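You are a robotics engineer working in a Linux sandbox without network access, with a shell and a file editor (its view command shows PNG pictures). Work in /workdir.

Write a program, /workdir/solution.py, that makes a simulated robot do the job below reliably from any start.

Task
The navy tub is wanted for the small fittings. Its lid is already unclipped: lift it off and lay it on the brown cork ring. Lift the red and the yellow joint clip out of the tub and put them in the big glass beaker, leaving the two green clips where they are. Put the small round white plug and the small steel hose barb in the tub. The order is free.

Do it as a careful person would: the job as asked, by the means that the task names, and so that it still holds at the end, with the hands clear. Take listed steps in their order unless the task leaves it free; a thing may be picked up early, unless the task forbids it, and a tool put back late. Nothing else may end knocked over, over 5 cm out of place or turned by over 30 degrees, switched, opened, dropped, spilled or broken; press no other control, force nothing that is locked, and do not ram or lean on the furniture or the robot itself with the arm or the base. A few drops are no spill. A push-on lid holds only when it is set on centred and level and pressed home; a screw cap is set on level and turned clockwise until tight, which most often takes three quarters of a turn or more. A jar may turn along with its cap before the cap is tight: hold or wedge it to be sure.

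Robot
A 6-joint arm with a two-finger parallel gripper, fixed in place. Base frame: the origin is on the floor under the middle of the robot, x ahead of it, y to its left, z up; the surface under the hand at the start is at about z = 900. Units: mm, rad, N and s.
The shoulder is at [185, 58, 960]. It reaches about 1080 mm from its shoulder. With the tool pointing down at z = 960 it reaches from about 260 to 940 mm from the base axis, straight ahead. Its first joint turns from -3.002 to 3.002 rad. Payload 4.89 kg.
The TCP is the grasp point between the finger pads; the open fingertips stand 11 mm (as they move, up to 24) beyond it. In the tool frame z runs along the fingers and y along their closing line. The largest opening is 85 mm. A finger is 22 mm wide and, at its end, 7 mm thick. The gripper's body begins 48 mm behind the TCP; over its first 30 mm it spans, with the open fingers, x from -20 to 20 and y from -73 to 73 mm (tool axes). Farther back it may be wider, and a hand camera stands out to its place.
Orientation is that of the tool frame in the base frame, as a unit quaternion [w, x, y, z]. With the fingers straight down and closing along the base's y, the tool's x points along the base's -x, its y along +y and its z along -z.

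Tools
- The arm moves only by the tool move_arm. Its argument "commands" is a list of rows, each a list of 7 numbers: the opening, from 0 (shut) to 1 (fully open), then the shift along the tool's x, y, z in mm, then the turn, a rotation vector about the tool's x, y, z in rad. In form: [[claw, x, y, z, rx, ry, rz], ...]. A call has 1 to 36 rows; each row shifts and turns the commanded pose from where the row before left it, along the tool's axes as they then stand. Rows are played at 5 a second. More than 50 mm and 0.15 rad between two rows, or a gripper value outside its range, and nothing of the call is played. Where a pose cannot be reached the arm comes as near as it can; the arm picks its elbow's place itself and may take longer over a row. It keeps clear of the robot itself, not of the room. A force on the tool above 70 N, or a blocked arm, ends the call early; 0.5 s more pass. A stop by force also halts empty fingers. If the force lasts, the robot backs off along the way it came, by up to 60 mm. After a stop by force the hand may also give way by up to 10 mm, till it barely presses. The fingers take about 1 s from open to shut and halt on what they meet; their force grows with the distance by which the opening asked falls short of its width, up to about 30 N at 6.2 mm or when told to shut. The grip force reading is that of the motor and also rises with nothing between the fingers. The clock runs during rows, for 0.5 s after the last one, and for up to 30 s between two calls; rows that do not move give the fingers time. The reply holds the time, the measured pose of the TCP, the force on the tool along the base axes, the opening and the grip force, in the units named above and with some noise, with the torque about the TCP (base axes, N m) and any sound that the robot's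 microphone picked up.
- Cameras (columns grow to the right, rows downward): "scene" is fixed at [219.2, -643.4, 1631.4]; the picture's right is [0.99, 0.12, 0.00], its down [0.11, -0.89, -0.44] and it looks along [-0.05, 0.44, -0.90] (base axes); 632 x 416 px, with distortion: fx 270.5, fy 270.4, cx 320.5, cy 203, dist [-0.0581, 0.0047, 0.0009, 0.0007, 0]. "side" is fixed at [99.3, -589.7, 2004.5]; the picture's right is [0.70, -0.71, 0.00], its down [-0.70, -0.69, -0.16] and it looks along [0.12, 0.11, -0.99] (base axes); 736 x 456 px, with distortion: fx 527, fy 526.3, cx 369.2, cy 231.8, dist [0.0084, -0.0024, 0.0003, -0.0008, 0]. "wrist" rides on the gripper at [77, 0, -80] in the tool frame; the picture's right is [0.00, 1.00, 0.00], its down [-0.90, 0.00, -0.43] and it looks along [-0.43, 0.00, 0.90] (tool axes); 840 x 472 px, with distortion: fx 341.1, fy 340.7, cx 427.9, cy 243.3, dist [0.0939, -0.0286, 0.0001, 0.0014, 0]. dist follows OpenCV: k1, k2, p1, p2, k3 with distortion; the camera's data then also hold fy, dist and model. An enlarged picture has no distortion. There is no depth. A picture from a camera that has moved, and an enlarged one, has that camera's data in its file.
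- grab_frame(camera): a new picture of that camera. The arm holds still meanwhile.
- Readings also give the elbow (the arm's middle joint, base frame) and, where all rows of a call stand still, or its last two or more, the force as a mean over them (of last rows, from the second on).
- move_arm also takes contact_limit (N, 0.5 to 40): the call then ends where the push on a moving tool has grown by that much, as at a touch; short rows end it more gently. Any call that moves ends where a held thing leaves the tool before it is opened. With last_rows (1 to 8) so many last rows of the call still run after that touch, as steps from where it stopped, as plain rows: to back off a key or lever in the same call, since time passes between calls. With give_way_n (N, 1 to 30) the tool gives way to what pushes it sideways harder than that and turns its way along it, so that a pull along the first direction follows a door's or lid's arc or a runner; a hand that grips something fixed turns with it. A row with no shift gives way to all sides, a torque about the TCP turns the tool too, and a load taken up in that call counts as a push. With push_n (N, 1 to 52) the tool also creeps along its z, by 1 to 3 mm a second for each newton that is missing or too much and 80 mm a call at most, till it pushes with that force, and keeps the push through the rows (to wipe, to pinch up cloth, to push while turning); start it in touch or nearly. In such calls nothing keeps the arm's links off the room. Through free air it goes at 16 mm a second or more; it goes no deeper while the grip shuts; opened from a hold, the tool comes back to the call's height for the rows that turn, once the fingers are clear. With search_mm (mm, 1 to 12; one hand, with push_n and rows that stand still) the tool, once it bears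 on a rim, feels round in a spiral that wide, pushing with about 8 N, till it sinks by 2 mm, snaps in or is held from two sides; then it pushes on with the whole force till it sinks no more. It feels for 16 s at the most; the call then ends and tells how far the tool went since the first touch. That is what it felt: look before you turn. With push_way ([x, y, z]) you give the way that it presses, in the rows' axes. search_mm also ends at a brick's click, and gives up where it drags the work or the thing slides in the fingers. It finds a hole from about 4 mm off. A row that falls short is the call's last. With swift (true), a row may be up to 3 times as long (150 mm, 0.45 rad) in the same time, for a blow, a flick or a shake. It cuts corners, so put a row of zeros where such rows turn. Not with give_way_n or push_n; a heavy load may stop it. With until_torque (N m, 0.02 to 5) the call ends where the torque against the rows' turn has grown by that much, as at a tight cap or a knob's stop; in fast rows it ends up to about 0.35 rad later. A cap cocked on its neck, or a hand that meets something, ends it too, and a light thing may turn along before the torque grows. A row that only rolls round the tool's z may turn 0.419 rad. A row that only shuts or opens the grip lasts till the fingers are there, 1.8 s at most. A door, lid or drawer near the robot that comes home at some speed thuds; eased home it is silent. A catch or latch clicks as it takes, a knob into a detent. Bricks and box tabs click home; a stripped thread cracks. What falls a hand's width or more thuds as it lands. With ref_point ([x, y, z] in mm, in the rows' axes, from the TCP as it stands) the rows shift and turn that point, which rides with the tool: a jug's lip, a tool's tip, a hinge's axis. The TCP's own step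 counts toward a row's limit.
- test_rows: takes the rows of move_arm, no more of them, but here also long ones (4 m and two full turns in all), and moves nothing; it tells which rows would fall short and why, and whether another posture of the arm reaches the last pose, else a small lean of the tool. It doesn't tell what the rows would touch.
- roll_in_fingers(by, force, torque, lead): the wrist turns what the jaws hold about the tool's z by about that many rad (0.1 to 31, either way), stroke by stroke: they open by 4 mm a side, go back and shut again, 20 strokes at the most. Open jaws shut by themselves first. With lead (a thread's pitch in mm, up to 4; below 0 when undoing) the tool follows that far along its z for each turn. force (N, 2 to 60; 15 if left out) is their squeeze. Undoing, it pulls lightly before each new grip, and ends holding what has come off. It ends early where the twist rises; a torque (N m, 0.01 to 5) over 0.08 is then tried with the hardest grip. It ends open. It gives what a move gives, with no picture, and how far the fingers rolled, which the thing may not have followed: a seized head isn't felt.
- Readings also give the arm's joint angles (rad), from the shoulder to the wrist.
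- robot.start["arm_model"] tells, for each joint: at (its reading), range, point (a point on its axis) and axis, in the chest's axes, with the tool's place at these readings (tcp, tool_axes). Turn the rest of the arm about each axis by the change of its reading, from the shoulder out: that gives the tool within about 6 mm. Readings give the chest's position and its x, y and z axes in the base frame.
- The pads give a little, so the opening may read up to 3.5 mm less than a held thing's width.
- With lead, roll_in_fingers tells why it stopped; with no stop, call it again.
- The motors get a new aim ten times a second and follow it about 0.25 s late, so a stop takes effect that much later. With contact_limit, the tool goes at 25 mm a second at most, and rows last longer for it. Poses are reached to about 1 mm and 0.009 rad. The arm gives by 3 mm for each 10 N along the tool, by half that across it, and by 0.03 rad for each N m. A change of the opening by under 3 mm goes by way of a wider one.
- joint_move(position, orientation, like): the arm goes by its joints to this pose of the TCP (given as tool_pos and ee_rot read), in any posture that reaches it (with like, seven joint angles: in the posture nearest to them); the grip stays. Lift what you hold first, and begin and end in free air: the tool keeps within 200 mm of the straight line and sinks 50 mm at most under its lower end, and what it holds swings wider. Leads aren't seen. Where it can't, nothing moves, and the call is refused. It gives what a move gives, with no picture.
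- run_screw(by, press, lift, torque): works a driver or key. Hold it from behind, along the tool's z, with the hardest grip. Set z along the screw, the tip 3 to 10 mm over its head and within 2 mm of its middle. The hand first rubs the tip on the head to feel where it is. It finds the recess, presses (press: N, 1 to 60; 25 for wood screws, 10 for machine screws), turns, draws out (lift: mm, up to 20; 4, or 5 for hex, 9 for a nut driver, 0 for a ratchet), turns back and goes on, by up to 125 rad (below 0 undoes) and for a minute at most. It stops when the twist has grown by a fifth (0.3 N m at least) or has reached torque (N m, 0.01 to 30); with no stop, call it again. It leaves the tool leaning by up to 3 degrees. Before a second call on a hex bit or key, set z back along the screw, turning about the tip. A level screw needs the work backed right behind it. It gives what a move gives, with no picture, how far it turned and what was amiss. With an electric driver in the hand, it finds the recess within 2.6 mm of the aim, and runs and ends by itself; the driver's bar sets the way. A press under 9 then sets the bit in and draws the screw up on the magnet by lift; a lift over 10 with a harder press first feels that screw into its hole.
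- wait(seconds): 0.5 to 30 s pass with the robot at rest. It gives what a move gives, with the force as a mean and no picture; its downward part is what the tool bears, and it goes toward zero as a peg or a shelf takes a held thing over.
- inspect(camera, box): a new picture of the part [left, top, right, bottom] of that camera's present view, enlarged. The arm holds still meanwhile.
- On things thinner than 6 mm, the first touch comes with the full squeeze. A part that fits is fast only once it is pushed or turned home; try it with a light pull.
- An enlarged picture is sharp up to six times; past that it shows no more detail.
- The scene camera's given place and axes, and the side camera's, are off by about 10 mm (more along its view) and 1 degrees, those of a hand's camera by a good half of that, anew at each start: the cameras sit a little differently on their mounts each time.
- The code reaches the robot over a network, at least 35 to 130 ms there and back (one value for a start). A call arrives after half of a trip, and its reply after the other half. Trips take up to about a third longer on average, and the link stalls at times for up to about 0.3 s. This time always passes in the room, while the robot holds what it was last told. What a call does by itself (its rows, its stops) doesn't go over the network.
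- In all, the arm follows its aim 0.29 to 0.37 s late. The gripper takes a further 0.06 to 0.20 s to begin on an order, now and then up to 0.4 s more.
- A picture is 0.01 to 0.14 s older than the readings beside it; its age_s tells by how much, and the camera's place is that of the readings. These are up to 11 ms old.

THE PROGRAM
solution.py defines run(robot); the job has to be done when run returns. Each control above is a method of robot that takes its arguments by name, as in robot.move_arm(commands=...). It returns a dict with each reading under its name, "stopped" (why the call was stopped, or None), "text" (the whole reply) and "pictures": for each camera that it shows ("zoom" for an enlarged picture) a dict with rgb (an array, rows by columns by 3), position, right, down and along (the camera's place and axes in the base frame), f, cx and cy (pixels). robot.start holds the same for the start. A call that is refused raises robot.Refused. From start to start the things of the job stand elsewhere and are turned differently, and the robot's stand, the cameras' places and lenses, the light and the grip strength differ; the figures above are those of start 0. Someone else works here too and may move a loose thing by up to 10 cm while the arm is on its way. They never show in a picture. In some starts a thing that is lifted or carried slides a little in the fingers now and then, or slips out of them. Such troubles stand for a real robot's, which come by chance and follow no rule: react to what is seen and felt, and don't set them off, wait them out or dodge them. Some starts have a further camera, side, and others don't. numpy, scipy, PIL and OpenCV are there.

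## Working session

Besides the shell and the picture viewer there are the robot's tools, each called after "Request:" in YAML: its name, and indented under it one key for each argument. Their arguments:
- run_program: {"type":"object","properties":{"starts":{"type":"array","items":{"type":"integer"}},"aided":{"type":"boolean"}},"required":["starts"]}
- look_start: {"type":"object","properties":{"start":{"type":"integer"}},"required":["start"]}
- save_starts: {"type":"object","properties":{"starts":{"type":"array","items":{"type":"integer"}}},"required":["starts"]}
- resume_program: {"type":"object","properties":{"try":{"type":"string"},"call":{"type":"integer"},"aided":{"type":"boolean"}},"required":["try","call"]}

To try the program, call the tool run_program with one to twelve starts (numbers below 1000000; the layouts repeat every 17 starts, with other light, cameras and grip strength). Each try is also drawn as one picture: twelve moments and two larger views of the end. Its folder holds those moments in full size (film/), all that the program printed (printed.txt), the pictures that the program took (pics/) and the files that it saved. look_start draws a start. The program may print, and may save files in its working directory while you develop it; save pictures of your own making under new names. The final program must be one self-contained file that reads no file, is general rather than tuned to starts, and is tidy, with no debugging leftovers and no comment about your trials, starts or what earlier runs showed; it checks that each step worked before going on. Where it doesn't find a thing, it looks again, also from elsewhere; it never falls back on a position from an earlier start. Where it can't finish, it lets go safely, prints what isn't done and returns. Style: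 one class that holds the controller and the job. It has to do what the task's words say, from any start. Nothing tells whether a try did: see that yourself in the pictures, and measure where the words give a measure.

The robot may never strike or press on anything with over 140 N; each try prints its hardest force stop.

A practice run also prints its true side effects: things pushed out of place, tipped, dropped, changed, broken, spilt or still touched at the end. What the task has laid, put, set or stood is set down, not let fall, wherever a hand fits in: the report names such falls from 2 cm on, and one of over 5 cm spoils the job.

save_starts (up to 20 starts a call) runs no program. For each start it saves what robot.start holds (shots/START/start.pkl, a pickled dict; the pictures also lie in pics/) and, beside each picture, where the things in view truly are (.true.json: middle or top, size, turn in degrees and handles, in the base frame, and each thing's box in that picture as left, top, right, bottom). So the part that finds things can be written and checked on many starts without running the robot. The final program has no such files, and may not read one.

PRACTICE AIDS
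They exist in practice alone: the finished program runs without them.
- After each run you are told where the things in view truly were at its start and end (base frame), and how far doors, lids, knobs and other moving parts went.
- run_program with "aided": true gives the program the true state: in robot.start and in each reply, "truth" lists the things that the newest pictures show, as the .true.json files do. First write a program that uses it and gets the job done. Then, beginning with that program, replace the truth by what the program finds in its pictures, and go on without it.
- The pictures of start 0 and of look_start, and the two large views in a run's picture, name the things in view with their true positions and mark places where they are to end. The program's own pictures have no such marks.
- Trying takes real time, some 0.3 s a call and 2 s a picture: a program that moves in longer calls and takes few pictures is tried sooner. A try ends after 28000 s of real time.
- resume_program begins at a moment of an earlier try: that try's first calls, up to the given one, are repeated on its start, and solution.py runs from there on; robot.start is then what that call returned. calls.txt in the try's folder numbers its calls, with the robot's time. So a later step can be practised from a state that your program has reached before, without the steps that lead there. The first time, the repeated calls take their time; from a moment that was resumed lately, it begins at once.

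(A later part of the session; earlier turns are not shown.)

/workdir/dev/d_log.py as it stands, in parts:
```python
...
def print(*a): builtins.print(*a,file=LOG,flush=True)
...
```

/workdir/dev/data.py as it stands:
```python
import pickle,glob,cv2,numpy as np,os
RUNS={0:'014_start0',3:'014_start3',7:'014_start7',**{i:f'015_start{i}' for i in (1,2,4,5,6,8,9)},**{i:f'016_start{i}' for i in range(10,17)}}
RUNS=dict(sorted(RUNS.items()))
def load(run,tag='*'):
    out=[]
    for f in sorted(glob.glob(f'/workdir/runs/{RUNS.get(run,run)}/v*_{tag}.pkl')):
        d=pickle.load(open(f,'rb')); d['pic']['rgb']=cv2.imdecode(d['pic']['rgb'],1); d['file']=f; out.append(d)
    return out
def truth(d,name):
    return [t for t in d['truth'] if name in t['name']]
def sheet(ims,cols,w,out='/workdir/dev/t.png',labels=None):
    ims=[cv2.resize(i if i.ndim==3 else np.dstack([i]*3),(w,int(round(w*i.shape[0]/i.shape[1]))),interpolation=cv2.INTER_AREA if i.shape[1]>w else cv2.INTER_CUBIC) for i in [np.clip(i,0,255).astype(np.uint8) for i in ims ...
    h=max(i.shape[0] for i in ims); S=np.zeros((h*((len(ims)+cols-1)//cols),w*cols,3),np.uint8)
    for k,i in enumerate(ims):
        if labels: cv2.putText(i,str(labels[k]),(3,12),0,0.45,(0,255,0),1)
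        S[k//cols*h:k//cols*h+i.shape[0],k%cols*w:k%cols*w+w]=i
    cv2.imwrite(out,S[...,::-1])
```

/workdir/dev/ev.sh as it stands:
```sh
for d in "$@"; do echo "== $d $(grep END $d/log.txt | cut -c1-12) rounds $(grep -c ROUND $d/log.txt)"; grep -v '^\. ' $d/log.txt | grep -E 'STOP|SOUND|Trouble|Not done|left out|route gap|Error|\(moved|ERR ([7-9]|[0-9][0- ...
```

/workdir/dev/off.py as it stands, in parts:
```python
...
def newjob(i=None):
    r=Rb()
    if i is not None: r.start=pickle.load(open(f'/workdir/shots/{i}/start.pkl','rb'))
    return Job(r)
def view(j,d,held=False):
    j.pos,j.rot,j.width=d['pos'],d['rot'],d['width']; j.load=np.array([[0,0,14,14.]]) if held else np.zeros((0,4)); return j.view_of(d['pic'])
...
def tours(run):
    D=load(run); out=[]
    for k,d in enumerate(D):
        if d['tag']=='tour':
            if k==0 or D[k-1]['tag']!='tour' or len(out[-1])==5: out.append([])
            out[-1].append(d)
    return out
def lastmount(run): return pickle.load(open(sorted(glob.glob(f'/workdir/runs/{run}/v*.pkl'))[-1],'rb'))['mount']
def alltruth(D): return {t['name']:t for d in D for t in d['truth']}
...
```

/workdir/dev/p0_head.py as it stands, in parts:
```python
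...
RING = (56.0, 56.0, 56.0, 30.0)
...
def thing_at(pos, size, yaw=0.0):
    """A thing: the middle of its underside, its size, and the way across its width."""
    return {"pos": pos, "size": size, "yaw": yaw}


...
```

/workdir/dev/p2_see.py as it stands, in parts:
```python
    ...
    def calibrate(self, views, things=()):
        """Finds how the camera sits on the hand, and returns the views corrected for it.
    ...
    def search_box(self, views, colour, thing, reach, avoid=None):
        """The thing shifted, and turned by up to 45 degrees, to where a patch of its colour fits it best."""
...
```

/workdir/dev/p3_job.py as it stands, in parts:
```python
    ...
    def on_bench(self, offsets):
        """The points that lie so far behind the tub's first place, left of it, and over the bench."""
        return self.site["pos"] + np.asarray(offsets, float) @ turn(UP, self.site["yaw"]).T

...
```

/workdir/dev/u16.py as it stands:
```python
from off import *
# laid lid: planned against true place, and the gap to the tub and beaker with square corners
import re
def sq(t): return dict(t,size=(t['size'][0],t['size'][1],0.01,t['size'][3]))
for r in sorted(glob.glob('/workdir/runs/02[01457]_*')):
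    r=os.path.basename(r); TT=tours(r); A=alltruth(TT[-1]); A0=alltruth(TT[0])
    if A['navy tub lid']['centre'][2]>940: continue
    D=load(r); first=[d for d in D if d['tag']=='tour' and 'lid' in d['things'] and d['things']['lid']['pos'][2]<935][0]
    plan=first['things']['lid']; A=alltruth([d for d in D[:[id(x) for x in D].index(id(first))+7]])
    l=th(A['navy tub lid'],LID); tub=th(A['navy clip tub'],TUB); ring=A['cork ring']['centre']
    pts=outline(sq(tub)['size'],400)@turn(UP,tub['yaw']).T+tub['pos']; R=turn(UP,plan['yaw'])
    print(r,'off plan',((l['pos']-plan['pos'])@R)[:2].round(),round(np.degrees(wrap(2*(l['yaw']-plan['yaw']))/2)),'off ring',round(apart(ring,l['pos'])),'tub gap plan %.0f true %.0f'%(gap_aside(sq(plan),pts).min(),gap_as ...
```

View /workdir/dev/t.png

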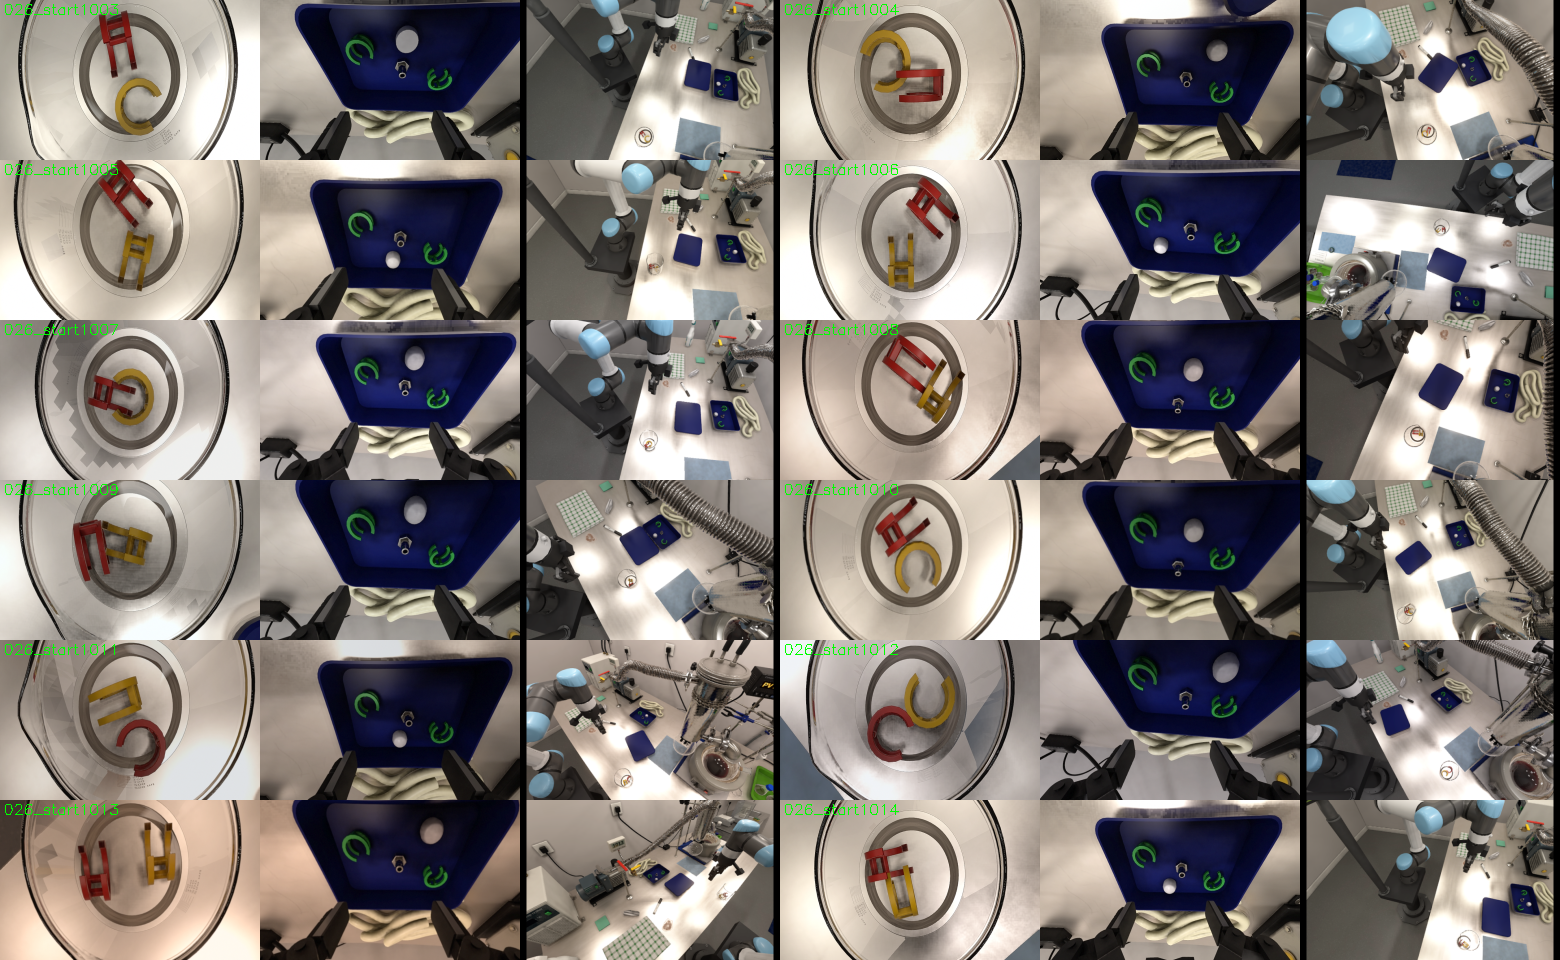

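Request:
run_program:
  starts: [1004,1020,1021,1023,1026,1043,1027,1032,1033,1034,1035,1036]
  aided: true

```text
start 1004: the program ran to its end; ended at 218 s after 118 calls; force stops 0; side effects: none; picture: runs/028_start1004/film.png
truly, at the start (base frame, mm): navy tub lid middle [561.0, -582.0, 943.0], turned -135.0 degrees; cork ring middle [463.0, -418.0, 915.0], turned 54.0 degrees; big beaker middle [133.0, -523.0, 960.0], turned -43.0 degrees; white blanking plug middle [371.0, -243.0, 910.0], turned 172.0 degrees; navy clip tub middle [578.0, -596.0, 920.0], turned -132.0 degrees; steel hose barb middle [270.0, -409.0, 913.0], turned 71.0 degrees; black joint clamp middle [205.0, -828.0, 1133.0], turned to 0.0 degrees (shut 0.0, open 100.0); hose flange clamp wing nut middle [220.0, -763.0, 1460.0], turned to -0.0 degrees (shut 0.0, open 180.0); receiving flask middle [229.0, -856.0, 1059.0], turned -135.0 degrees
truly, at the end (base frame, mm): navy tub lid middle [451.0, -418.0, 933.0], turned 153.0 degrees; cork ring middle [463.0, -418.0, 915.0], turned 54.0 degrees; joint clip middle [116.0, -511.0, 916.0], turned 157.0 degrees; big beaker middle [133.0, -523.0, 960.0], turned -43.0 degrees; joint clip middle [142.0, -540.0, 916.0], turned -145.0 degrees; white blanking plug middle [575.0, -539.0, 914.0], turned 162.0 degrees; navy clip tub middle [578.0, -596.0, 920.0], turned -132.0 degrees; steel hose barb middle [578.0, -597.0, 917.0], turned 74.0 degrees; marker pen middle [544.0, -290.0, 909.0], turned -110.0 degrees; yellow vent valve middle [677.0, -320.0, 1259.0], turned to 0.0 degrees (shut 0.0, open 90.0)
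truly, parts that move: black joint clamp turns from 0 (shut) to 100 (open) degrees: 0 at the start, 0 to 0 on the way, 0 at the end; hose flange clamp wing nut turns from 0 (shut) to 180 (open) degrees: -0 at the start, -0 to -0 on the way, -0 at the end; yellow vent valve turns from 0 (shut) to 90 (open) degrees: 0 at the start, 0 to 0 on the way, 0 at the end; red vacuum valve turns from 0 (shut) to 90 (open) degrees: 0 at the start, 0 to 0 on the way, 0 at the end; stirrer dial turns from 0 (shut) to 270 (open) degrees: 0 at the start, 0 to 0 on the way, 0 at the end; mantle heat switch turns from 0 (shut) to 24 (open) degrees: -0 at the start, -0 to -0 on the way, -0 at the end; joint clamp lock screw turns from 0 (shut) to 180 (open) degrees: 0 at the start, 0 to 0 on the way, 0 at the end
5 done

start 1020: the program ran to its end; ended at 284 s after 148 calls; force stops 0; side effects: none; picture: runs/028_start1020/film.png
truly, at the start (base frame, mm): navy tub lid middle [597.0, -618.0, 943.0], turned -135.0 degrees; cork ring middle [506.0, -481.0, 915.0], turned -70.0 degrees; big beaker middle [19.0, -651.0, 960.0], turned 29.0 degrees; white blanking plug middle [91.0, -479.0, 910.0], turned -92.0 degrees; navy clip tub middle [613.0, -631.0, 920.0], turned -132.0 degrees; steel hose barb middle [252.0, -423.0, 913.0], turned -101.0 degrees; yellow vent valve middle [713.0, -355.0, 1259.0], turned to 0.0 degrees (shut 0.0, open 90.0)
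truly, at the end (base frame, mm): navy tub lid middle [504.0, -481.0, 933.0], turned -135.0 degrees; cork ring middle [506.0, -481.0, 915.0], turned -70.0 degrees; joint clip middle [34.0, -642.0, 913.0], turned -47.0 degrees; big beaker middle [19.0, -651.0, 960.0], turned 29.0 degrees; joint clip middle [2.0, -642.0, 918.0], turned -39.0 degrees; white blanking plug middle [634.0, -667.0, 914.0], turned -26.0 degrees; navy clip tub middle [613.0, -631.0, 920.0], turned -132.0 degrees; steel hose barb middle [614.0, -632.0, 917.0], turned -107.0 degrees; marker pen middle [580.0, -325.0, 909.0], turned -110.0 degrees; yellow vent valve middle [713.0, -355.0, 1259.0], turned to 0.0 degrees (shut 0.0, open 90.0)
truly, parts that move: yellow vent valve turns from 0 (shut) to 90 (open) degrees: 0 at the start, 0 to 0 on the way, 0 at the end; red vacuum valve turns from 0 (shut) to 90 (open) degrees: 0 at the start, 0 to 0 on the way, 0 at the end; black joint clamp turns from 0 (shut) to 100 (open) degrees: 0 at the start, 0 to 0 on the way, 0 at the end; joint clamp lock screw turns from 0 (shut) to 180 (open) degrees: 0 at the start, 0 to 0 on the way, 0 at the end; stirrer dial turns from 0 (shut) to 270 (open) degrees: 0 at the start, 0 to 0 on the way, 0 at the end; mantle heat switch turns from 0 (shut) to 24 (open) degrees: -0 at the start, -0 to -0 on the way, -0 at the end
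5 done

start 1021: the program ran to its end; ended at 215 s after 118 calls; force stops 0; side effects: none; picture: runs/028_start1021/film.png
truly, at the start (base frame, mm): navy tub lid middle [561.0, -582.0, 943.0], turned -135.0 degrees; cork ring middle [463.0, -418.0, 915.0], turned 54.0 degrees; big beaker middle [133.0, -523.0, 960.0], turned -43.0 degrees; white blanking plug middle [371.0, -243.0, 910.0], turned 172.0 degrees; navy clip tub middle [578.0, -596.0, 920.0], turned -132.0 degrees; steel hose barb middle [270.0, -409.0, 913.0], turned 71.0 degrees
truly, at the end (base frame, mm): navy tub lid middle [460.0, -419.0, 933.0], turned -135.0 degrees; cork ring middle [463.0, -418.0, 915.0], turned 54.0 degrees; joint clip middle [121.0, -534.0, 916.0], turned 165.0 degrees; big beaker middle [133.0, -523.0, 960.0], turned -43.0 degrees; white blanking plug middle [576.0, -540.0, 914.0], turned 162.0 degrees; navy clip tub middle [578.0, -596.0, 920.0], turned -132.0 degrees; steel hose barb middle [579.0, -595.0, 917.0], turned 71.0 degrees; marker pen middle [545.0, -290.0, 909.0], turned -110.0 degrees; yellow vent valve middle [677.0, -320.0, 1259.0], turned to 0.0 degrees (shut 0.0, open 90.0)
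truly, parts that move: yellow vent valve turns from 0 (shut) to 90 (open) degrees: 0 at the start, 0 to 0 on the way, 0 at the end; red vacuum valve turns from 0 (shut) to 90 (open) degrees: 0 at the start, 0 to 0 on the way, 0 at the end; black joint clamp turns from 0 (shut) to 100 (open) degrees: 0 at the start, 0 to 0 on the way, 0 at the end; joint clamp lock screw turns from 0 (shut) to 180 (open) degrees: 0 at the start, 0 to 0 on the way, 0 at the end; stirrer dial turns from 0 (shut) to 270 (open) degrees: 0 at the start, 0 to 0 on the way, 0 at the end; hose flange clamp wing nut turns from 0 (shut) to 180 (open) degrees: -0 at the start, -0 to -0 on the way, -0 at the end; big flange clamp turns from 0 (shut) to 60 (open) degrees: -0 at the start, -0 to -0 on the way, -0 at the end; mantle heat switch turns from 0 (shut) to 24 (open) degrees: -0 at the start, -0 to -0 on the way, -0 at the end
5 done

start 1023: the program ran to its end; ended at 219 s after 117 calls; force stops 0; side effects: none; picture: runs/028_start1023/film.png
truly, at the start (base frame, mm): navy tub lid middle [561.0, -653.0, 943.0], turned -135.0 degrees; cork ring middle [333.0, -641.0, 915.0], turned 18.0 degrees; big beaker middle [128.0, -538.0, 960.0], turned -33.0 degrees; white blanking plug middle [221.0, -292.0, 910.0], turned -75.0 degrees; navy clip tub middle [578.0, -667.0, 920.0], turned -132.0 degrees; steel hose barb middle [396.0, -386.0, 913.0], turned -44.0 degrees; yellow vent valve middle [677.0, -390.0, 1259.0], turned to 0.0 degrees (shut 0.0, open 90.0); lab towel middle [649.0, -84.0, 903.0], its own corners [[451.0, -121.0, 901.0], [455.0, -123.0, 903.0], [459.0, -118.0, 904.0], [463.0, -114.0, 906.0]], 27% lying open; red vacuum valve middle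 [747.0, -393.0, 1268.0], turned to 0.0 degrees (shut 0.0, open 90.0); marker pen middle [545.0, -361.0, 909.0], turned -110.0 degrees
truly, at the end (base frame, mm): navy tub lid middle [331.0, -642.0, 933.0], turned -150.0 degrees; cork ring middle [333.0, -641.0, 915.0], turned 18.0 degrees; joint clip middle [116.0, -528.0, 916.0], turned 102.0 degrees; big beaker middle [128.0, -538.0, 960.0], turned -33.0 degrees; joint clip middle [121.0, -550.0, 918.0], turned -76.0 degrees; white blanking plug middle [575.0, -730.0, 914.0], turned -67.0 degrees; navy clip tub middle [579.0, -668.0, 920.0], turned -132.0 degrees; steel hose barb middle [579.0, -670.0, 917.0], turned -52.0 degrees; marker pen middle [545.0, -361.0, 909.0], turned -110.0 degrees; yellow vent valve middle [677.0, -390.0, 1259.0], turned to 0.0 degrees (shut 0.0, open 90.0)
truly, parts that move: yellow vent valve turns from 0 (shut) to 90 (open) degrees: 0 at the start, 0 to 0 on the way, 0 at the end; red vacuum valve turns from 0 (shut) to 90 (open) degrees: 0 at the start, 0 to 0 on the way, 0 at the end; black joint clamp turns from 0 (shut) to 100 (open) degrees: 0 at the start, 0 to 0 on the way, 0 at the end; joint clamp lock screw turns from 0 (shut) to 180 (open) degrees: 0 at the start, 0 to 0 on the way, 0 at the end; stirrer dial turns from 0 (shut) to 270 (open) degrees: 0 at the start, 0 to 0 on the way, 0 at the end; big flange clamp turns from 0 (shut) to 60 (open) degrees: -0 at the start, -0 to -0 on the way, -0 at the end; mantle heat switch turns from 0 (shut) to 24 (open) degrees: -0 at the start, -0 to -0 on the way, -0 at the end
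5 done

start 1026: the program ran to its end; ended at 216 s after 117 calls; force stops 0; side effects: none; picture: runs/028_start1026/film.png
truly, at the start (base frame, mm): navy tub lid middle [597.0, -618.0, 943.0], turned -135.0 degrees; cork ring middle [504.0, -514.0, 915.0], turned 45.0 degrees; big beaker middle [287.0, -518.0, 960.0], turned 80.0 degrees; white blanking plug middle [351.0, -421.0, 910.0], turned 23.0 degrees; navy clip tub middle [613.0, -631.0, 920.0], turned -132.0 degrees; steel hose barb middle [417.0, -284.0, 913.0], turned 48.0 degrees; yellow vent valve middle [713.0, -355.0, 1259.0], turned to 0.0 degrees (shut 0.0, open 90.0); red vacuum valve middle [782.0, -357.0, 1268.0], turned to 0.0 degrees (shut 0.0, open 90.0); lab towel middle [685.0, -48.0, 903.0], its own corners [[486.0, -86.0, 901.0], [491.0, -88.0, 903.0], [495.0, -82.0, 904.0], [498.0, -79.0, 906.0]], 27% lying open
truly, at the end (base frame, mm): navy tub lid middle [494.0, -504.0, 933.0], turned -141.0 degrees; cork ring middle [504.0, -514.0, 915.0], turned 45.0 degrees; joint clip middle [267.0, -525.0, 919.0], turned -99.0 degrees; big beaker middle [287.0, -518.0, 960.0], turned 80.0 degrees; joint clip middle [287.0, -535.0, 916.0], turned 71.0 degrees; white blanking plug middle [612.0, -687.0, 914.0], turned 37.0 degrees; navy clip tub middle [614.0, -632.0, 920.0], turned -132.0 degrees; steel hose barb middle [614.0, -632.0, 917.0], turned 35.0 degrees; marker pen middle [580.0, -325.0, 909.0], turned -110.0 degrees; yellow vent valve middle [713.0, -355.0, 1259.0], turned to 0.0 degrees (shut 0.0, open 90.0)
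truly, parts that move: yellow vent valve turns from 0 (shut) to 90 (open) degrees: 0 at the start, 0 to 0 on the way, 0 at the end; red vacuum valve turns from 0 (shut) to 90 (open) degrees: 0 at the start, 0 to 0 on the way, 0 at the end; stirrer dial turns from 0 (shut) to 270 (open) degrees: 0 at the start, 0 to 0 on the way, 0 at the end; mantle heat switch turns from 0 (shut) to 24 (open) degrees: -0 at the start, -0 to -0 on the way, -0 at the end; black joint clamp turns from 0 (shut) to 100 (open) degrees: 0 at the start, 0 to 0 on the way, 0 at the end; hose flange clamp wing nut turns from 0 (shut) to 180 (open) degrees: -0 at the start, -0 to -0 on the way, -0 at the end
5 done

start 1043: the program ran to its end; ended at 210 s after 117 calls; force stops 0; side effects: none; picture: runs/028_start1043/film.png
truly, at the start (base frame, mm): navy tub lid middle [597.0, -618.0, 943.0], turned -135.0 degrees; cork ring middle [504.0, -514.0, 915.0], turned 45.0 degrees; big beaker middle [287.0, -518.0, 960.0], turned 80.0 degrees; white blanking plug middle [351.0, -421.0, 910.0], turned 23.0 degrees; navy clip tub middle [613.0, -631.0, 920.0], turned -132.0 degrees; steel hose barb middle [417.0, -284.0, 913.0], turned 48.0 degrees; yellow vent valve middle [713.0, -355.0, 1259.0], turned to 0.0 degrees (shut 0.0, open 90.0)
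truly, at the end (base frame, mm): navy tub lid middle [496.0, -511.0, 933.0], turned -136.0 degrees; cork ring middle [504.0, -514.0, 915.0], turned 45.0 degrees; big beaker middle [287.0, -518.0, 960.0], turned 80.0 degrees; joint clip middle [296.0, -500.0, 916.0], turned -82.0 degrees; white blanking plug middle [629.0, -671.0, 914.0], turned 48.0 degrees; navy clip tub middle [614.0, -631.0, 920.0], turned -132.0 degrees; steel hose barb middle [612.0, -630.0, 917.0], turned 2.0 degrees; marker pen middle [580.0, -325.0, 909.0], turned -110.0 degrees; yellow vent valve middle [713.0, -355.0, 1259.0], turned to 0.0 degrees (shut 0.0, open 90.0)
truly, parts that move: yellow vent valve turns from 0 (shut) to 90 (open) degrees: 0 at the start, 0 to 0 on the way, 0 at the end; red vacuum valve turns from 0 (shut) to 90 (open) degrees: 0 at the start, 0 to 0 on the way, 0 at the end; black joint clamp turns from 0 (shut) to 100 (open) degrees: 0 at the start, 0 to 0 on the way, 0 at the end; joint clamp lock screw turns from 0 (shut) to 180 (open) degrees: 0 at the start, 0 to 0 on the way, 0 at the end; stirrer dial turns from 0 (shut) to 270 (open) degrees: 0 at the start, 0 to 0 on the way, 0 at the end; hose flange clamp wing nut turns from 0 (shut) to 180 (open) degrees: -0 at the start, -0 to -0 on the way, -0 at the end; big flange clamp turns from 0 (shut) to 60 (open) degrees: -0 at the start, -0 to -0 on the way, -0 at the end; pump switch turns from 0 (shut) to 24 (open) degrees: -0 at the start, -0 to -0 on the way, -0 at the end
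5 done

start 1027: the program ran to its end; ended at 219 s after 117 calls; force stops 0; side effects: none; picture: runs/028_start1027/film.png
truly, at the start (base frame, mm): navy tub lid middle [597.0, -618.0, 943.0], turned -135.0 degrees; cork ring middle [309.0, -433.0, 915.0], turned -20.0 degrees; big beaker middle [-1.0, -597.0, 960.0], turned -90.0 degrees; white blanking plug middle [405.0, -332.0, 910.0], turned 24.0 degrees; navy clip tub middle [613.0, -631.0, 920.0], turned -132.0 degrees; steel hose barb middle [443.0, -356.0, 913.0], turned -51.0 degrees; black joint clamp middle [241.0, -863.0, 1133.0], turned to 0.0 degrees (shut 0.0, open 100.0); hose flange clamp wing nut middle [255.0, -798.0, 1460.0], turned to -0.0 degrees (shut 0.0, open 180.0); receiving flask middle [265.0, -891.0, 1059.0], turned -135.0 degrees; blue shop towel middle [272.0, -807.0, 900.0], its own corners [[248.0, -657.0, 901.0], [122.0, -793.0, 900.0], [297.0, -956.0, 900.0], [423.0, -821.0, 900.0]], 100% lying open
truly, at the end (base frame, mm): navy tub lid middle [309.0, -432.0, 933.0], turned 160.0 degrees; cork ring middle [309.0, -433.0, 915.0], turned -20.0 degrees; joint clip middle [-20.0, -589.0, 918.0], turned -26.0 degrees; big beaker middle [-1.0, -597.0, 960.0], turned -90.0 degrees; joint clip middle [-9.0, -602.0, 918.0], turned -164.0 degrees; white blanking plug middle [590.0, -597.0, 914.0], turned 18.0 degrees; navy clip tub middle [613.0, -631.0, 920.0], turned -132.0 degrees; steel hose barb middle [615.0, -634.0, 917.0], turned -34.0 degrees; marker pen middle [580.0, -325.0, 909.0], turned -110.0 degrees; yellow vent valve middle [713.0, -355.0, 1259.0], turned to 0.0 degrees (shut 0.0, open 90.0)
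truly, parts that move: black joint clamp turns from 0 (shut) to 100 (open) degrees: 0 at the start, 0 to 0 on the way, 0 at the end; hose flange clamp wing nut turns from 0 (shut) to 180 (open) degrees: -0 at the start, -0 to -0 on the way, -0 at the end; yellow vent valve turns from 0 (shut) to 90 (open) degrees: 0 at the start, 0 to 0 on the way, 0 at the end; red vacuum valve turns from 0 (shut) to 90 (open) degrees: 0 at the start, 0 to 0 on the way, 0 at the end; stirrer dial turns from 0 (shut) to 270 (open) degrees: 0 at the start, 0 to 0 on the way, 0 at the end; mantle heat switch turns from 0 (shut) to 24 (open) degrees: -0 at the start, -0 to -0 on the way, -0 at the end; joint clamp lock screw turns from 0 (shut) to 180 (open) degrees: 0 at the start, 0 to 0 on the way, 0 at the end
5 done

start 1032: the program ran to its end; ended at 219 s after 117 calls; force stops 0; side effects: none; picture: runs/028_start1032/film.png
truly, at the start (base frame, mm): navy tub lid middle [859.0, -15.0, 943.0], turned -90.0 degrees; cork ring middle [581.0, -81.0, 915.0], turned -88.0 degrees; big beaker middle [401.0, -153.0, 960.0], turned -50.0 degrees; white blanking plug middle [404.0, 19.0, 910.0], turned -123.0 degrees; navy clip tub middle [880.0, -13.0, 920.0], turned -87.0 degrees; steel hose barb middle [358.0, 87.0, 913.0], turned -178.0 degrees
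truly, at the end (base frame, mm): navy tub lid middle [580.0, -82.0, 933.0], turned -130.0 degrees; cork ring middle [581.0, -81.0, 915.0], turned -88.0 degrees; joint clip middle [389.0, -146.0, 913.0], turned 168.0 degrees; big beaker middle [401.0, -153.0, 960.0], turned -50.0 degrees; joint clip middle [415.0, -161.0, 918.0], turned 16.0 degrees; white blanking plug middle [920.0, -51.0, 914.0], turned -130.0 degrees; navy clip tub middle [880.0, -13.0, 920.0], turned -87.0 degrees; steel hose barb middle [884.0, -13.0, 917.0], turned 178.0 degrees; marker pen middle [640.0, 180.0, 909.0], turned -65.0 degrees; yellow vent valve middle [755.0, 253.0, 1259.0], turned to 0.0 degrees (shut 0.0, open 90.0)
truly, parts that move: yellow vent valve turns from 0 (shut) to 90 (open) degrees: 0 at the start, 0 to 0 on the way, 0 at the end; red vacuum valve turns from 0 (shut) to 90 (open) degrees: 0 at the start, 0 to 0 on the way, 0 at the end; black joint clamp turns from 0 (shut) to 100 (open) degrees: 0 at the start, 0 to 0 on the way, 0 at the end; stirrer dial turns from 0 (shut) to 270 (open) degrees: 0 at the start, 0 to 0 on the way, 0 at the end; hose flange clamp wing nut turns from 0 (shut) to 180 (open) degrees: -0 at the start, -0 to -0 on the way, -0 at the end; big flange clamp turns from 0 (shut) to 60 (open) degrees: -0 at the start, -0 to -0 on the way, -0 at the end; mantle heat switch turns from 0 (shut) to 24 (open) degrees: -0 at the start, -0 to -0 on the way, -0 at the end; joint clamp lock screw turns from 0 (shut) to 180 (open) degrees: 0 at the start, 0 to 0 on the way, 0 at the end
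5 done

start 1033: the program ran to its end; ended at 256 s after 138 calls; force stops 0; side effects: none; picture: runs/028_start1033/film.png
truly, at the start (base frame, mm): navy tub lid middle [561.0, -582.0, 943.0], turned -135.0 degrees; cork ring middle [383.0, -450.0, 915.0], turned -132.0 degrees; big beaker middle [92.0, -554.0, 960.0], turned -36.0 degrees; white blanking plug middle [336.0, -258.0, 910.0], turned -137.0 degrees; navy clip tub middle [578.0, -596.0, 920.0], turned -132.0 degrees; steel hose barb middle [436.0, -310.0, 913.0], turned -51.0 degrees; yellow vent valve middle [677.0, -320.0, 1259.0], turned to 0.0 degrees (shut 0.0, open 90.0)
truly, at the end (base frame, mm): navy tub lid middle [381.0, -453.0, 933.0], turned -115.0 degrees; cork ring middle [383.0, -450.0, 915.0], turned -132.0 degrees; joint clip middle [72.0, -548.0, 916.0], turned 161.0 degrees; big beaker middle [92.0, -555.0, 960.0], turned -36.0 degrees; joint clip middle [98.0, -539.0, 916.0], turned -86.0 degrees; white blanking plug middle [571.0, -575.0, 914.0], turned -146.0 degrees; navy clip tub middle [578.0, -596.0, 920.0], turned -132.0 degrees; steel hose barb middle [579.0, -625.0, 917.0], turned -110.0 degrees; marker pen middle [544.0, -290.0, 909.0], turned -110.0 degrees; yellow vent valve middle [677.0, -320.0, 1259.0], turned to 0.0 degrees (shut 0.0, open 90.0)
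truly, parts that move: yellow vent valve turns from 0 (shut) to 90 (open) degrees: 0 at the start, 0 to 0 on the way, 0 at the end; red vacuum valve turns from 0 (shut) to 90 (open) degrees: 0 at the start, 0 to 0 on the way, 0 at the end; black joint clamp turns from 0 (shut) to 100 (open) degrees: 0 at the start, 0 to 0 on the way, 0 at the end; joint clamp lock screw turns from 0 (shut) to 180 (open) degrees: 0 at the start, 0 to 0 on the way, 0 at the end; stirrer dial turns from 0 (shut) to 270 (open) degrees: 0 at the start, 0 to 0 on the way, 0 at the end; small flange clamp wing nut turns from 0 (shut) to 180 (open) degrees: -0 at the start, -0 to -0 on the way, -0 at the end; hose flange clamp wing nut turns from 0 (shut) to 180 (open) degrees: -0 at the start, -0 to -0 on the way, -0 at the end; big flange clamp turns from 0 (shut) to 60 (open) degrees: -0 at the start, -0 to -0 on the way, -0 at the end
5 done

start 1034: the program ran to its end; ended at 226 s after 117 calls; force stops 0; side effects: none; picture: runs/028_start1034/film.png
truly, at the start (base frame, mm): navy tub lid middle [859.0, -15.0, 943.0], turned -90.0 degrees; cork ring middle [713.0, -183.0, 915.0], turned 178.0 degrees; big beaker middle [401.0, -263.0, 960.0], turned -14.0 degrees; white blanking plug middle [528.0, -313.0, 910.0], turned 7.0 degrees; navy clip tub middle [880.0, -13.0, 920.0], turned -87.0 degrees; steel hose barb middle [560.0, 112.0, 913.0], turned -54.0 degrees; yellow vent valve middle [755.0, 253.0, 1259.0], turned to 0.0 degrees (shut 0.0, open 90.0); red vacuum valve middle [806.0, 300.0, 1268.0], turned to 0.0 degrees (shut 0.0, open 90.0)
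truly, at the end (base frame, mm): navy tub lid middle [706.0, -185.0, 933.0], turned -140.0 degrees; cork ring middle [713.0, -183.0, 915.0], turned 178.0 degrees; joint clip middle [419.0, -253.0, 916.0], turned -81.0 degrees; big beaker middle [401.0, -263.0, 960.0], turned -14.0 degrees; joint clip middle [393.0, -269.0, 919.0], turned -90.0 degrees; white blanking plug middle [918.0, -51.0, 914.0], turned 67.0 degrees; navy clip tub middle [880.0, -13.0, 920.0], turned -87.0 degrees; steel hose barb middle [881.0, -13.0, 917.0], turned -60.0 degrees; marker pen middle [640.0, 180.0, 909.0], turned -65.0 degrees; yellow vent valve middle [755.0, 253.0, 1259.0], turned to 0.0 degrees (shut 0.0, open 90.0)
truly, parts that move: yellow vent valve turns from 0 (shut) to 90 (open) degrees: 0 at the start, 0 to 0 on the way, 0 at the end; red vacuum valve turns from 0 (shut) to 90 (open) degrees: 0 at the start, 0 to 0 on the way, 0 at the end; black joint clamp turns from 0 (shut) to 100 (open) degrees: 0 at the start, 0 to 0 on the way, 0 at the end; stirrer dial turns from 0 (shut) to 270 (open) degrees: 0 at the start, 0 to 0 on the way, 0 at the end; mantle heat switch turns from 0 (shut) to 24 (open) degrees: -0 at the start, -0 to -0 on the way, -0 at the end; joint clamp lock screw turns from 0 (shut) to 180 (open) degrees: 0 at the start, 0 to 0 on the way, 0 at the end
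5 done

start 1035: the program ran to its end; ended at 283 s after 150 calls; force stops 0; side effects: none; picture: runs/028_start1035/film.png
truly, at the start (base frame, mm): navy tub lid middle [561.0, -653.0, 943.0], turned -135.0 degrees; cork ring middle [447.0, -559.0, 915.0], turned -149.0 degrees; big beaker middle [56.0, -743.0, 960.0], turned 163.0 degrees; white blanking plug middle [293.0, -474.0, 910.0], turned -96.0 degrees; navy clip tub middle [578.0, -667.0, 920.0], turned -132.0 degrees; steel hose barb middle [373.0, -295.0, 913.0], turned 139.0 degrees
truly, at the end (base frame, mm): navy tub lid middle [444.0, -559.0, 933.0], turned -136.0 degrees; cork ring middle [447.0, -559.0, 915.0], turned -149.0 degrees; joint clip middle [55.0, -720.0, 919.0], turned -91.0 degrees; big beaker middle [56.0, -743.0, 960.0], turned 163.0 degrees; joint clip middle [45.0, -754.0, 916.0], turned -99.0 degrees; white blanking plug middle [576.0, -667.0, 914.0], turned -157.0 degrees; navy clip tub middle [578.0, -667.0, 920.0], turned -132.0 degrees; steel hose barb middle [597.0, -611.0, 917.0], turned 135.0 degrees; marker pen middle [545.0, -361.0, 909.0], turned -110.0 degrees
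truly, parts that move: black joint clamp turns from 0 (shut) to 100 (open) degrees: 0 at the start, 0 to 0 on the way, 0 at the end; joint clamp lock screw turns from 0 (shut) to 180 (open) degrees: 0 at the start, 0 to 0 on the way, 0 at the end; stirrer dial turns from 0 (shut) to 270 (open) degrees: 0 at the start, 0 to 0 on the way, 0 at the end; hose flange clamp wing nut turns from 0 (shut) to 180 (open) degrees: -0 at the start, -0 to -0 on the way, -0 at the end; small flange clamp wing nut turns from 0 (shut) to 180 (open) degrees: -0 at the start, -0 to -0 on the way, -0 at the end; big flange clamp turns from 0 (shut) to 60 (open) degrees: -0 at the start, -0 to -0 on the way, -0 at the end; mantle heat switch turns from 0 (shut) to 24 (open) degrees: -0 at the start, -0 to -0 on the way, -0 at the end
5 done

start 1036: the program ran to its end; ended at 239 s after 123 calls; force stops 0; side effects: none; picture: runs/028_start1036/film.png
truly, at the start (base frame, mm): navy tub lid middle [561.0, -582.0, 943.0], turned -135.0 degrees; cork ring middle [390.0, -449.0, 915.0], turned 61.0 degrees; big beaker middle [55.0, -659.0, 960.0], turned -27.0 degrees; white blanking plug middle [371.0, -322.0, 910.0], turned 158.0 degrees; navy clip tub middle [578.0, -596.0, 920.0], turned -132.0 degrees; steel hose barb middle [335.0, -191.0, 913.0], turned -92.0 degrees; yellow vent valve middle [677.0, -320.0, 1259.0], turned to 0.0 degrees (shut 0.0, open 90.0); marker pen middle [544.0, -290.0, 909.0], turned -110.0 degrees; red vacuum valve middle [747.0, -322.0, 1268.0], turned to 0.0 degrees (shut 0.0, open 90.0)
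truly, at the end (base frame, mm): navy tub lid middle [388.0, -449.0, 933.0], turned -135.0 degrees; cork ring middle [390.0, -449.0, 915.0], turned 61.0 degrees; joint clip middle [37.0, -658.0, 916.0], turned -166.0 degrees; big beaker middle [55.0, -659.0, 960.0], turned -26.0 degrees; joint clip middle [55.0, -671.0, 920.0], turned -68.0 degrees; white blanking plug middle [577.0, -540.0, 914.0], turned 160.0 degrees; navy clip tub middle [578.0, -596.0, 920.0], turned -132.0 degrees; steel hose barb middle [577.0, -598.0, 917.0], turned -109.0 degrees; marker pen middle [544.0, -290.0, 909.0], turned -110.0 degrees; yellow vent valve middle [677.0, -320.0, 1259.0], turned to 0.0 degrees (shut 0.0, open 90.0)
truly, parts that move: yellow vent valve turns from 0 (shut) to 90 (open) degrees: 0 at the start, 0 to 0 on the way, 0 at the end; red vacuum valve turns from 0 (shut) to 90 (open) degrees: 0 at the start, 0 to 0 on the way, 0 at the end; black joint clamp turns from 0 (shut) to 100 (open) degrees: 0 at the start, 0 to 0 on the way, 0 at the end; joint clamp lock screw turns from 0 (shut) to 180 (open) degrees: 0 at the start, 0 to 0 on the way, 0 at the end; stirrer dial turns from 0 (shut) to 270 (open) degrees: 0 at the start, 0 to 0 on the way, 0 at the end; hose flange clamp wing nut turns from 0 (shut) to 180 (open) degrees: -0 at the start, -0 to -0 on the way, -0 at the end; mantle heat switch turns from 0 (shut) to 24 (open) degrees: -0 at the start, -0 to -0 on the way, -0 at the end
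5 done
```

```bash
cd /workdir; bash dev/ev.sh runs/028_*; sed -i "s#02\[01457\]_\*#028_*#" dev/u16.py; python dev/u16.py
```

```text
== runs/028_start1004 END t 217.9  rounds 2
== runs/028_start1020 END t 284.3  rounds 4
Trouble: the camera does not show the fingers where they should be.
  STOP t 219.8 ['pick', 'pick'] the held thing left the tool [  92. -478.  992.]
== runs/028_start1021 END t 215.3  rounds 2
== runs/028_start1023 END t 218.9  rounds 2
== runs/028_start1026 END t 215.9  rounds 2
== runs/028_start1027 END t 218.8  rounds 2
== runs/028_start1032 END t 219.0  rounds 2
== runs/028_start1033 END t 255.5  rounds 3
  (moved steel hose barb [436.0, -310.0, 913.0] [499.0, -281.0, 913.0] 0 )
Trouble: the barb is not in the fingers.
== runs/028_start1034 END t 226.2  rounds 2
== runs/028_start1035 END t 282.6  rounds 3
  see lid check_lid [ 440. -552.  930.] 1.0 ERR 7.6 [-7.4  1.9]
  STOP t 96.9 ['put_in_beaker', 'travel'] the held thing left the tool [ 559. -670.  994.]
  STOP t 185.6 ['put_in_tub', 'travel'] the held thing left the tool [ 415. -536.  991.]
  (moved steel hose barb [576.0, -667.0, 917.0] [594.0, -617.0, 917.0] 0 )
  grasp plan red clip ERR 9.8 [ 9.4 -3. ] swing 0 lean 28 55.0 10.3
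== runs/028_start1036 END t 238.6  rounds 2
== runs/028_start1043 END t 209.9  rounds 2
028_start1004 off plan [ 5. -5.] -2 off ring 12 tub gap plan 11 true 15 z 933.0 swing -73
028_start1020 off plan [-2. -1.] 0 off ring 2 tub gap plan 22 true 24 z 933.0 swing -3
028_start1021 off plan [-1. -3.] 0 off ring 3 tub gap plan 48 true 49 z 933.0 swing -3
028_start1023 off plan [-0. -3.] 0 off ring 2 tub gap plan 16 true 18 z 933.0 swing -18
028_start1026 off plan [-2. -1.] -1 off ring 14 tub gap plan 5 true 4 z 933.0 swing -8
028_start1027 off plan [-1. -1.] 0 off ring 1 tub gap plan 154 true 156 z 933.0 swing -68
028_start1032 off plan [ 0. -1.] 0 off ring 1 tub gap plan 98 true 98 z 933.0 swing -43
028_start1033 off plan [ 0. -2.] 0 off ring 4 tub gap plan 62 true 61 z 933.0 swing 17
028_start1034 off plan [-3. -1.] 0 off ring 7 tub gap plan 15 true 15 z 933.0 swing -53
028_start1035 off plan [-1. -4.] -1 off ring 3 tub gap plan 11 true 11 z 933.0 swing -3
028_start1036 off plan [-1. -0.] 0 off ring 2 tub gap plan 79 true 80 z 933.0 swing -3
028_start1043 off plan [-2. -4.] -1 off ring 9 tub gap plan 6 true 7 z 933.0 swing -3
```

```bash
cd /workdir; grep -v "tour travel" runs/028_start1035/log.txt | sed -n '/STOP t 96.9/,$p' | cut -c1-165 | awk 'NR<4 || NR>38' | head -75; cat > dev/u18.py <<'EOF'
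from off import *
r='028_start1020'; TT=tours(r); print([len(t) for t in TT])
for T in TT[:2]:
    j=newjob(); V=[view(j,d) for d in T]; j.site=T[0]['site']; j.things['lid']=T[0]['things']['lid']; front=j.on_bench((-350,-130,0))
    of=j.fit
    def fit(*a,**k):
        p,s=of(*a,**k); print('  fit',np.round(p[:3],1),np.round(p[3:6]*1000),'share',round(np.mean(s>6),2),len(s)); return p,s
    j.fit=fit
    try:
        V=j.calibrate(V); lid=j.search_box(V,'navy',j.things['lid'],150); ring=j.search_box(V,'cork',thing_at(front,RING),480)
        A=alltruth(T); print(lid['pos'],A['navy tub lid']['centre'],ring['pos'],A['cork ring']['centre'])
        V=j.calibrate(V,(lid,ring))
    except Trouble as e: print(e)
print(lastmount(r)*[1,1,1,1000,1000,1000])
sheet([cv2.cvtColor(d['pic']['rgb'],cv2.COLOR_RGB2RGB) if False else d['pic']['rgb'] for d in TT[0]],3,520)
EOF
python dev/u18.py
```

```text
  STOP t 96.9 ['put_in_beaker', 'travel'] stopped in row 2: the held thing left the tool; the commanded pose is now the measured one [ 559. -670.  994.]
. 96.9 put_in_beaker travel move [ 559. -670.  994.] e [505.3  71.9 -91.3] 691 ask 0 w 0.0 F [0.6, -0.6, 0.4]
. 97.8 carry holding grip [ 559. -670.  994.] e [0.2 0.  0.2] 3 ask 0 w 0.0 F [-0.4, 0.1, 0.0]
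  STOP t 161.4 ['put_in_tub', 'set_down'] stopped in row 17: the force on the tool changed by as much as was asked; the commanded pose now lies on the r [ 575. -664.
. 161.4 put_in_tub set_down feel [ 575. -664.  933.] e [-0.1 -1.3  3.8] 6 ask 0 w 18.3 F [0.2, -0.2, 0.1]
. 162.4 carry put_in_tub set_down [ 574. -664.  934.] e [-0.9 -0.2 -0.1] 0 ask 0 w 18.3 F [0.7, -0.5, 0.7]
. 163.7 set_down release grip [ 574. -664.  934.] e [-0.9 -0.2  0. ] 0 ask 30 w 30.4 F [0.3, -0.3, 0.3]
. 166.2 put_in_tub set_down move [ 562. -647.  996.] e [-0.7  0.2 -0.6] 3 ask 30 w 30.4 F [0.4, -1.0, 0.8]
. 168.0 look_in_tub travel move [ 567. -678. 1000.] e [-1.1 -0.1 -0.5] 5 ask 85 w 84.9 F [-0.1, 0.2, -0.5]
  see tub look_in_tub [ 577. -666.  900.] 1.0 ERR 1.6 [-1.6  0.1]
  fittings look_in_tub {'barb': (0.72, 'ERR 10.5 ')}
. 172.1 look_down travel move [ 326. -539. 1050.] e [ 0.4 -1.1 -0.5] 7 ask 85 w 84.9 F [0.2, 0.3, 0.6]
  fittings identify {'plug': (0.8, 'ERR 1.6 [')}
  grasp plan plug ERR 1.6 [-1.5  0.2] swing 0 lean 0 50.0 54.3
. 174.5 pick travel move [ 292. -474.  992.] e [-0.5 -0.8 -0.4] 5 ask 50 w 50.0 F [-0.2, 0.4, 0.7]
. 176.2 pick pick move [ 291. -474.  974.] e [-0.6 -0.8 -1.9] 2 ask 50 w 50.0 F [-0.9, 0.1, -0.3]
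. 179.0 pick pick feel [ 292. -474.  925.] e [-0.5 -1.4 -1.4] 2 ask 50 w 50.0 F [0.5, -0.4, -0.2]
. 180.3 pick pick grip [ 291. -474.  925.] e [-1.1 -0.9 -1.1] 5 ask 0 w 26.7 F [1.3, 0.7, 3.3]
. 182.7 pick pick move [ 291. -474.  992.] e [-1.2 -0.8 -0.4] 5 ask 0 w 26.7 F [0.6, -0.1, -0.1]
  picked plug t 182.7 w 26.7
  STOP t 185.6 ['put_in_tub', 'travel'] stopped in row 8: the held thing left the tool; the commanded pose is now the measured one [ 415. -536.  991.]
. 185.6 put_in_tub travel move [ 415. -536.  991.] e [-146.5   73.8   -5.9] 143 ask 0 w 0.2 F [0.3, -0.6, -1.2]
. 186.5 carry holding grip [ 414. -536.  993.] e [-1.4  0.3  1.5] 0 ask 0 w 0.2 F [1.5, -0.4, -0.2]
Trouble: stopped in row 8: the held thing left the tool; the commanded pose is now the measured one.
ROUND 2 t 186.5 ['barb', 'lid', 'yellow clip']
  see lid check_lid [ 446. -558.  930.] 1.0 ERR 2.1 [1.  1.9]
  see beaker take_stock [  53. -742.  900.] 0.93 ERR 2.9 [-2.8 -0.8]
  spots [([-318, -52], ['plug']), ([-242, -494], []), ([-210, 144], []), ([-242, -432], [])]
  (moved steel hose barb [576.0, -667.0, 917.0] [594.0, -617.0, 917.0] 0 )
. 208.7 look_in_tub travel move [ 569. -676. 1000.] e [ 2.4  0.9 -0.1] 5 ask 85 w 85.2 F [-0.7, 0.5, -0.4]
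  see tub look_in_tub [ 577. -666.  900.] 1.0 ERR 1.2 [-1.2  0.1]
  fittings look_in_tub {'barb': (0.92, 'ERR 6.6 [')}
  grasp plan red clip ERR 9.8 [ 9.4 -3. ] swing 0 lean 28 55.0 10.3
. 211.8 pick travel move [ 566. -685.  992.] e [-1.1 -0.4  0.8] 3 ask 55 w 55.4 F [-0.4, -0.1, 0.1]
. 213.8 pick pick move [ 572. -695.  977.] e [-0.8 -0.1  0.8] 6 ask 55 w 55.4 F [0.4, 0.0, -0.2]
. 216.7 pick pick feel [ 586. -712.  934.] e [-0.8  1.   1.2] 6 ask 55 w 55.4 F [-0.2, 0.1, -1.1]
. 218.4 pick pick grip [ 586. -713.  934.] e [-0.9  0.8  1.5] 5 ask 0 w 18.2 F [0.5, 0.2, 0.4]
. 220.8 pick pick move [ 567. -689.  992.] e [-0.8 -0.2  1.6] 5 ask 0 w 18.2 F [0.1, -0.1, 0.6]
  picked red clip t 220.8 w 18.2
. 225.8 put_in_beaker travel move [  52. -740. 1086.] e [-1.8  1.3  1.5] 3 ask 0 w 18.2 F [0.1, 0.5, 0.2]
  see beaker put_in_beaker [  53. -741.  900.] 0.95 ERR 3.3 [-3.3 -0.6]
. 227.8 carry put_in_beaker move [  53. -742. 1066.] e [-0.4 -0.9 -1.8] 8 ask 0 w 18.2 F [0.5, 0.5, -1.0]
. 231.3 carry put_in_beaker feel [  54. -742. 1001.] e [ 1.  -0.4 -1.1] 8 ask 0 w 18.2 F [0.0, -0.3, -0.4]
  see beaker put_in_beaker [  53. -742.  900.] 0.93 ERR 2.9 [-2.8 -0.9]
. 232.7 put_in_beaker release grip [  54. -742. 1001.] e [ 1.  -0.4 -1.1] 9 ask 24 w 24.3 F [0.4, -0.3, 0.8]
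. 233.8 attempt carry put_in_beaker [  54. -742. 1001.] e [ 1.  -0.4 -1. ] 9 ask 24 w 24.3 F [-0.5, 0.5, 0.1]
. 236.5 carry put_in_beaker move [  54. -742. 1084.] e [ 0.3 -0.9 -0.9] 2 ask 24 w 24.3 F [0.0, 0.4, -0.1]
. 240.5 look_down travel move [ 130. -749. 1089.] e [ 0.2  0.1 -1.4] 6 ask 85 w 85.2 F [-0.1, 0.7, -0.4]
. 244.6 look_in_tub travel move [ 568. -679.  999.] e [ 0.3 -1.6 -1.4] 4 ask 85 w 85.2 F [-0.6, -0.4, 0.4]
  see tub look_in_tub [ 577. -665.  900.] 1.0 ERR 2.3 [-2.3  0.4]
  fittings look_in_tub {'barb': (0.91, 'ERR 5.9 [')}
. 248.3 look_down travel move [ 352. -547. 1050.] e [-0.1 -0.1  0.5] 4 ask 85 w 85.2 F [0.1, -0.5, 0.1]
  fittings identify {'plug': (0.8, 'ERR 1.5 [')}
  grasp plan plug ERR 1.5 [-1.5  0.3] swing -30 lean 0 50.0 24.0
. 251.2 pick travel move [ 318. -484.  994.] e [-0.3 -0.2  1.4] 5 ask 50 w 50.2 F [0.4, 0.1, 0.5]
. 252.9 pick pick move [ 318. -484.  978.] e [-0.5  0.1  1.1] 8 ask 50 w 50.2 F [0.1, 0.1, -1.1]
. 255.6 pick pick feel [ 318. -484.  927.] e [ 0.3 -0.1  1. ] 8 ask 50 w 50.2 F [-1.5, 0.4, 0.4]
. 257.2 pick pick grip [ 318. -484.  927.] e [ 0.2 -0.1  1. ] 9 ask 0 w 26.7 F [-0.1, 0.1, -0.5]
. 259.7 pick pick move [ 317. -484.  993.] e [-0.9  0.3  1. ] 8 ask 0 w 26.7 F [0.2, 0.2, -0.2]
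  picked plug t 259.7 w 26.7
. 263.4 put_in_tub travel move [ 562. -646. 1002.] e [0.2 0.5 2.8] 6 ask 0 w 26.7 F [-0.1, -0.7, -0.2]
  see tub put_in_tub [ 577. -665.  900.] 1.0 ERR 2.2 [-1.9  1. ]
. 265.3 put_in_tub set_down move [ 566. -650.  978.] e [ 0.   0.4 -0.7] 6 ask 0 w 26.7 F [0.1, 0.3, -0.5]
  STOP t 269.6 ['put_in_tub', 'set_down'] stopped in row 17: the force on the tool changed by as much as was asked; the commanded pose now lies on the r [ 573. -661.
. 269.6 put_in_tub set_down feel [ 573. -661.  932.] e [-0.7  0.7  0.9] 6 ask 0 w 26.7 F [-0.1, 0.0, 0.6]
. 270.5 carry put_in_tub set_down [ 573. -661.  935.] e [ 0.  -0.2  0.1] 0 ask 0 w 26.7 F [-0.2, 0.3, -0.7]
. 271.9 set_down release grip [ 573. -661.  935.] e [ 0.  -0.2  0.1] 0 ask 39 w 39.4 F [0.5, 0.4, -0.3]
. 274.4 put_in_tub set_down move [ 563. -646.  999.] e [1.2 0.1 0.2] 5 ask 39 w 39.4 F [-0.2, 1.3, 0.1]
. 277.3 look_in_tub travel move [ 567. -676. 1000.] e [-0.5 -0.3  0.5] 2 ask 85 w 85.2 F [0.1, 0.0, -0.2]
  see tub look_in_tub [ 577. -666.  900.] 1.0 ERR 1.0 [-1.   0.2]
  fittings look_in_tub {'plug': (0.93, 'ERR 4.3 ['), 'barb': (0.92, 'ERR 6.1 [')}
. 282.6 withdraw travel move [ 263. -369. 1203.] e [-0.3 -0.9  2.6] 3 ask 85 w 85.2 F [0.5, -0.2, 0.0]
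The job is done.
END t 282.6 ['barb', 'lid', 'plug', 'red clip', 'yellow clip']
[5, 5, 5, 5]
  fit [ 4.   6.7 -5. ] [-13.   1.  -5.] share 1.0 110
[ 564.9 -585.1  940. ] [597.0, -618.0, 943.0] [ 495.7 -470.6  900. ] [506.0, -481.0, 915.0]
  fit [ 4.7  8.9 -4.1] [-1. -8.  4.] share 0.6 673
the camera does not show the fingers where they should be
  fit [ 4.1  7.2 -4.8] [-11.  -0.  -2.] share 1.0 110
[ 549.9 -585.1  940. ] [597.0, -618.0, 943.0] [ 495.7 -470.6  900. ] [506.0, -481.0, 915.0]
  fit [ 4.7  8.6 -4.2] [-3. -7.  3.] share 0.66 716
[ 4.6  8.7 -4.2 -2.  -6.5  3.5]
```

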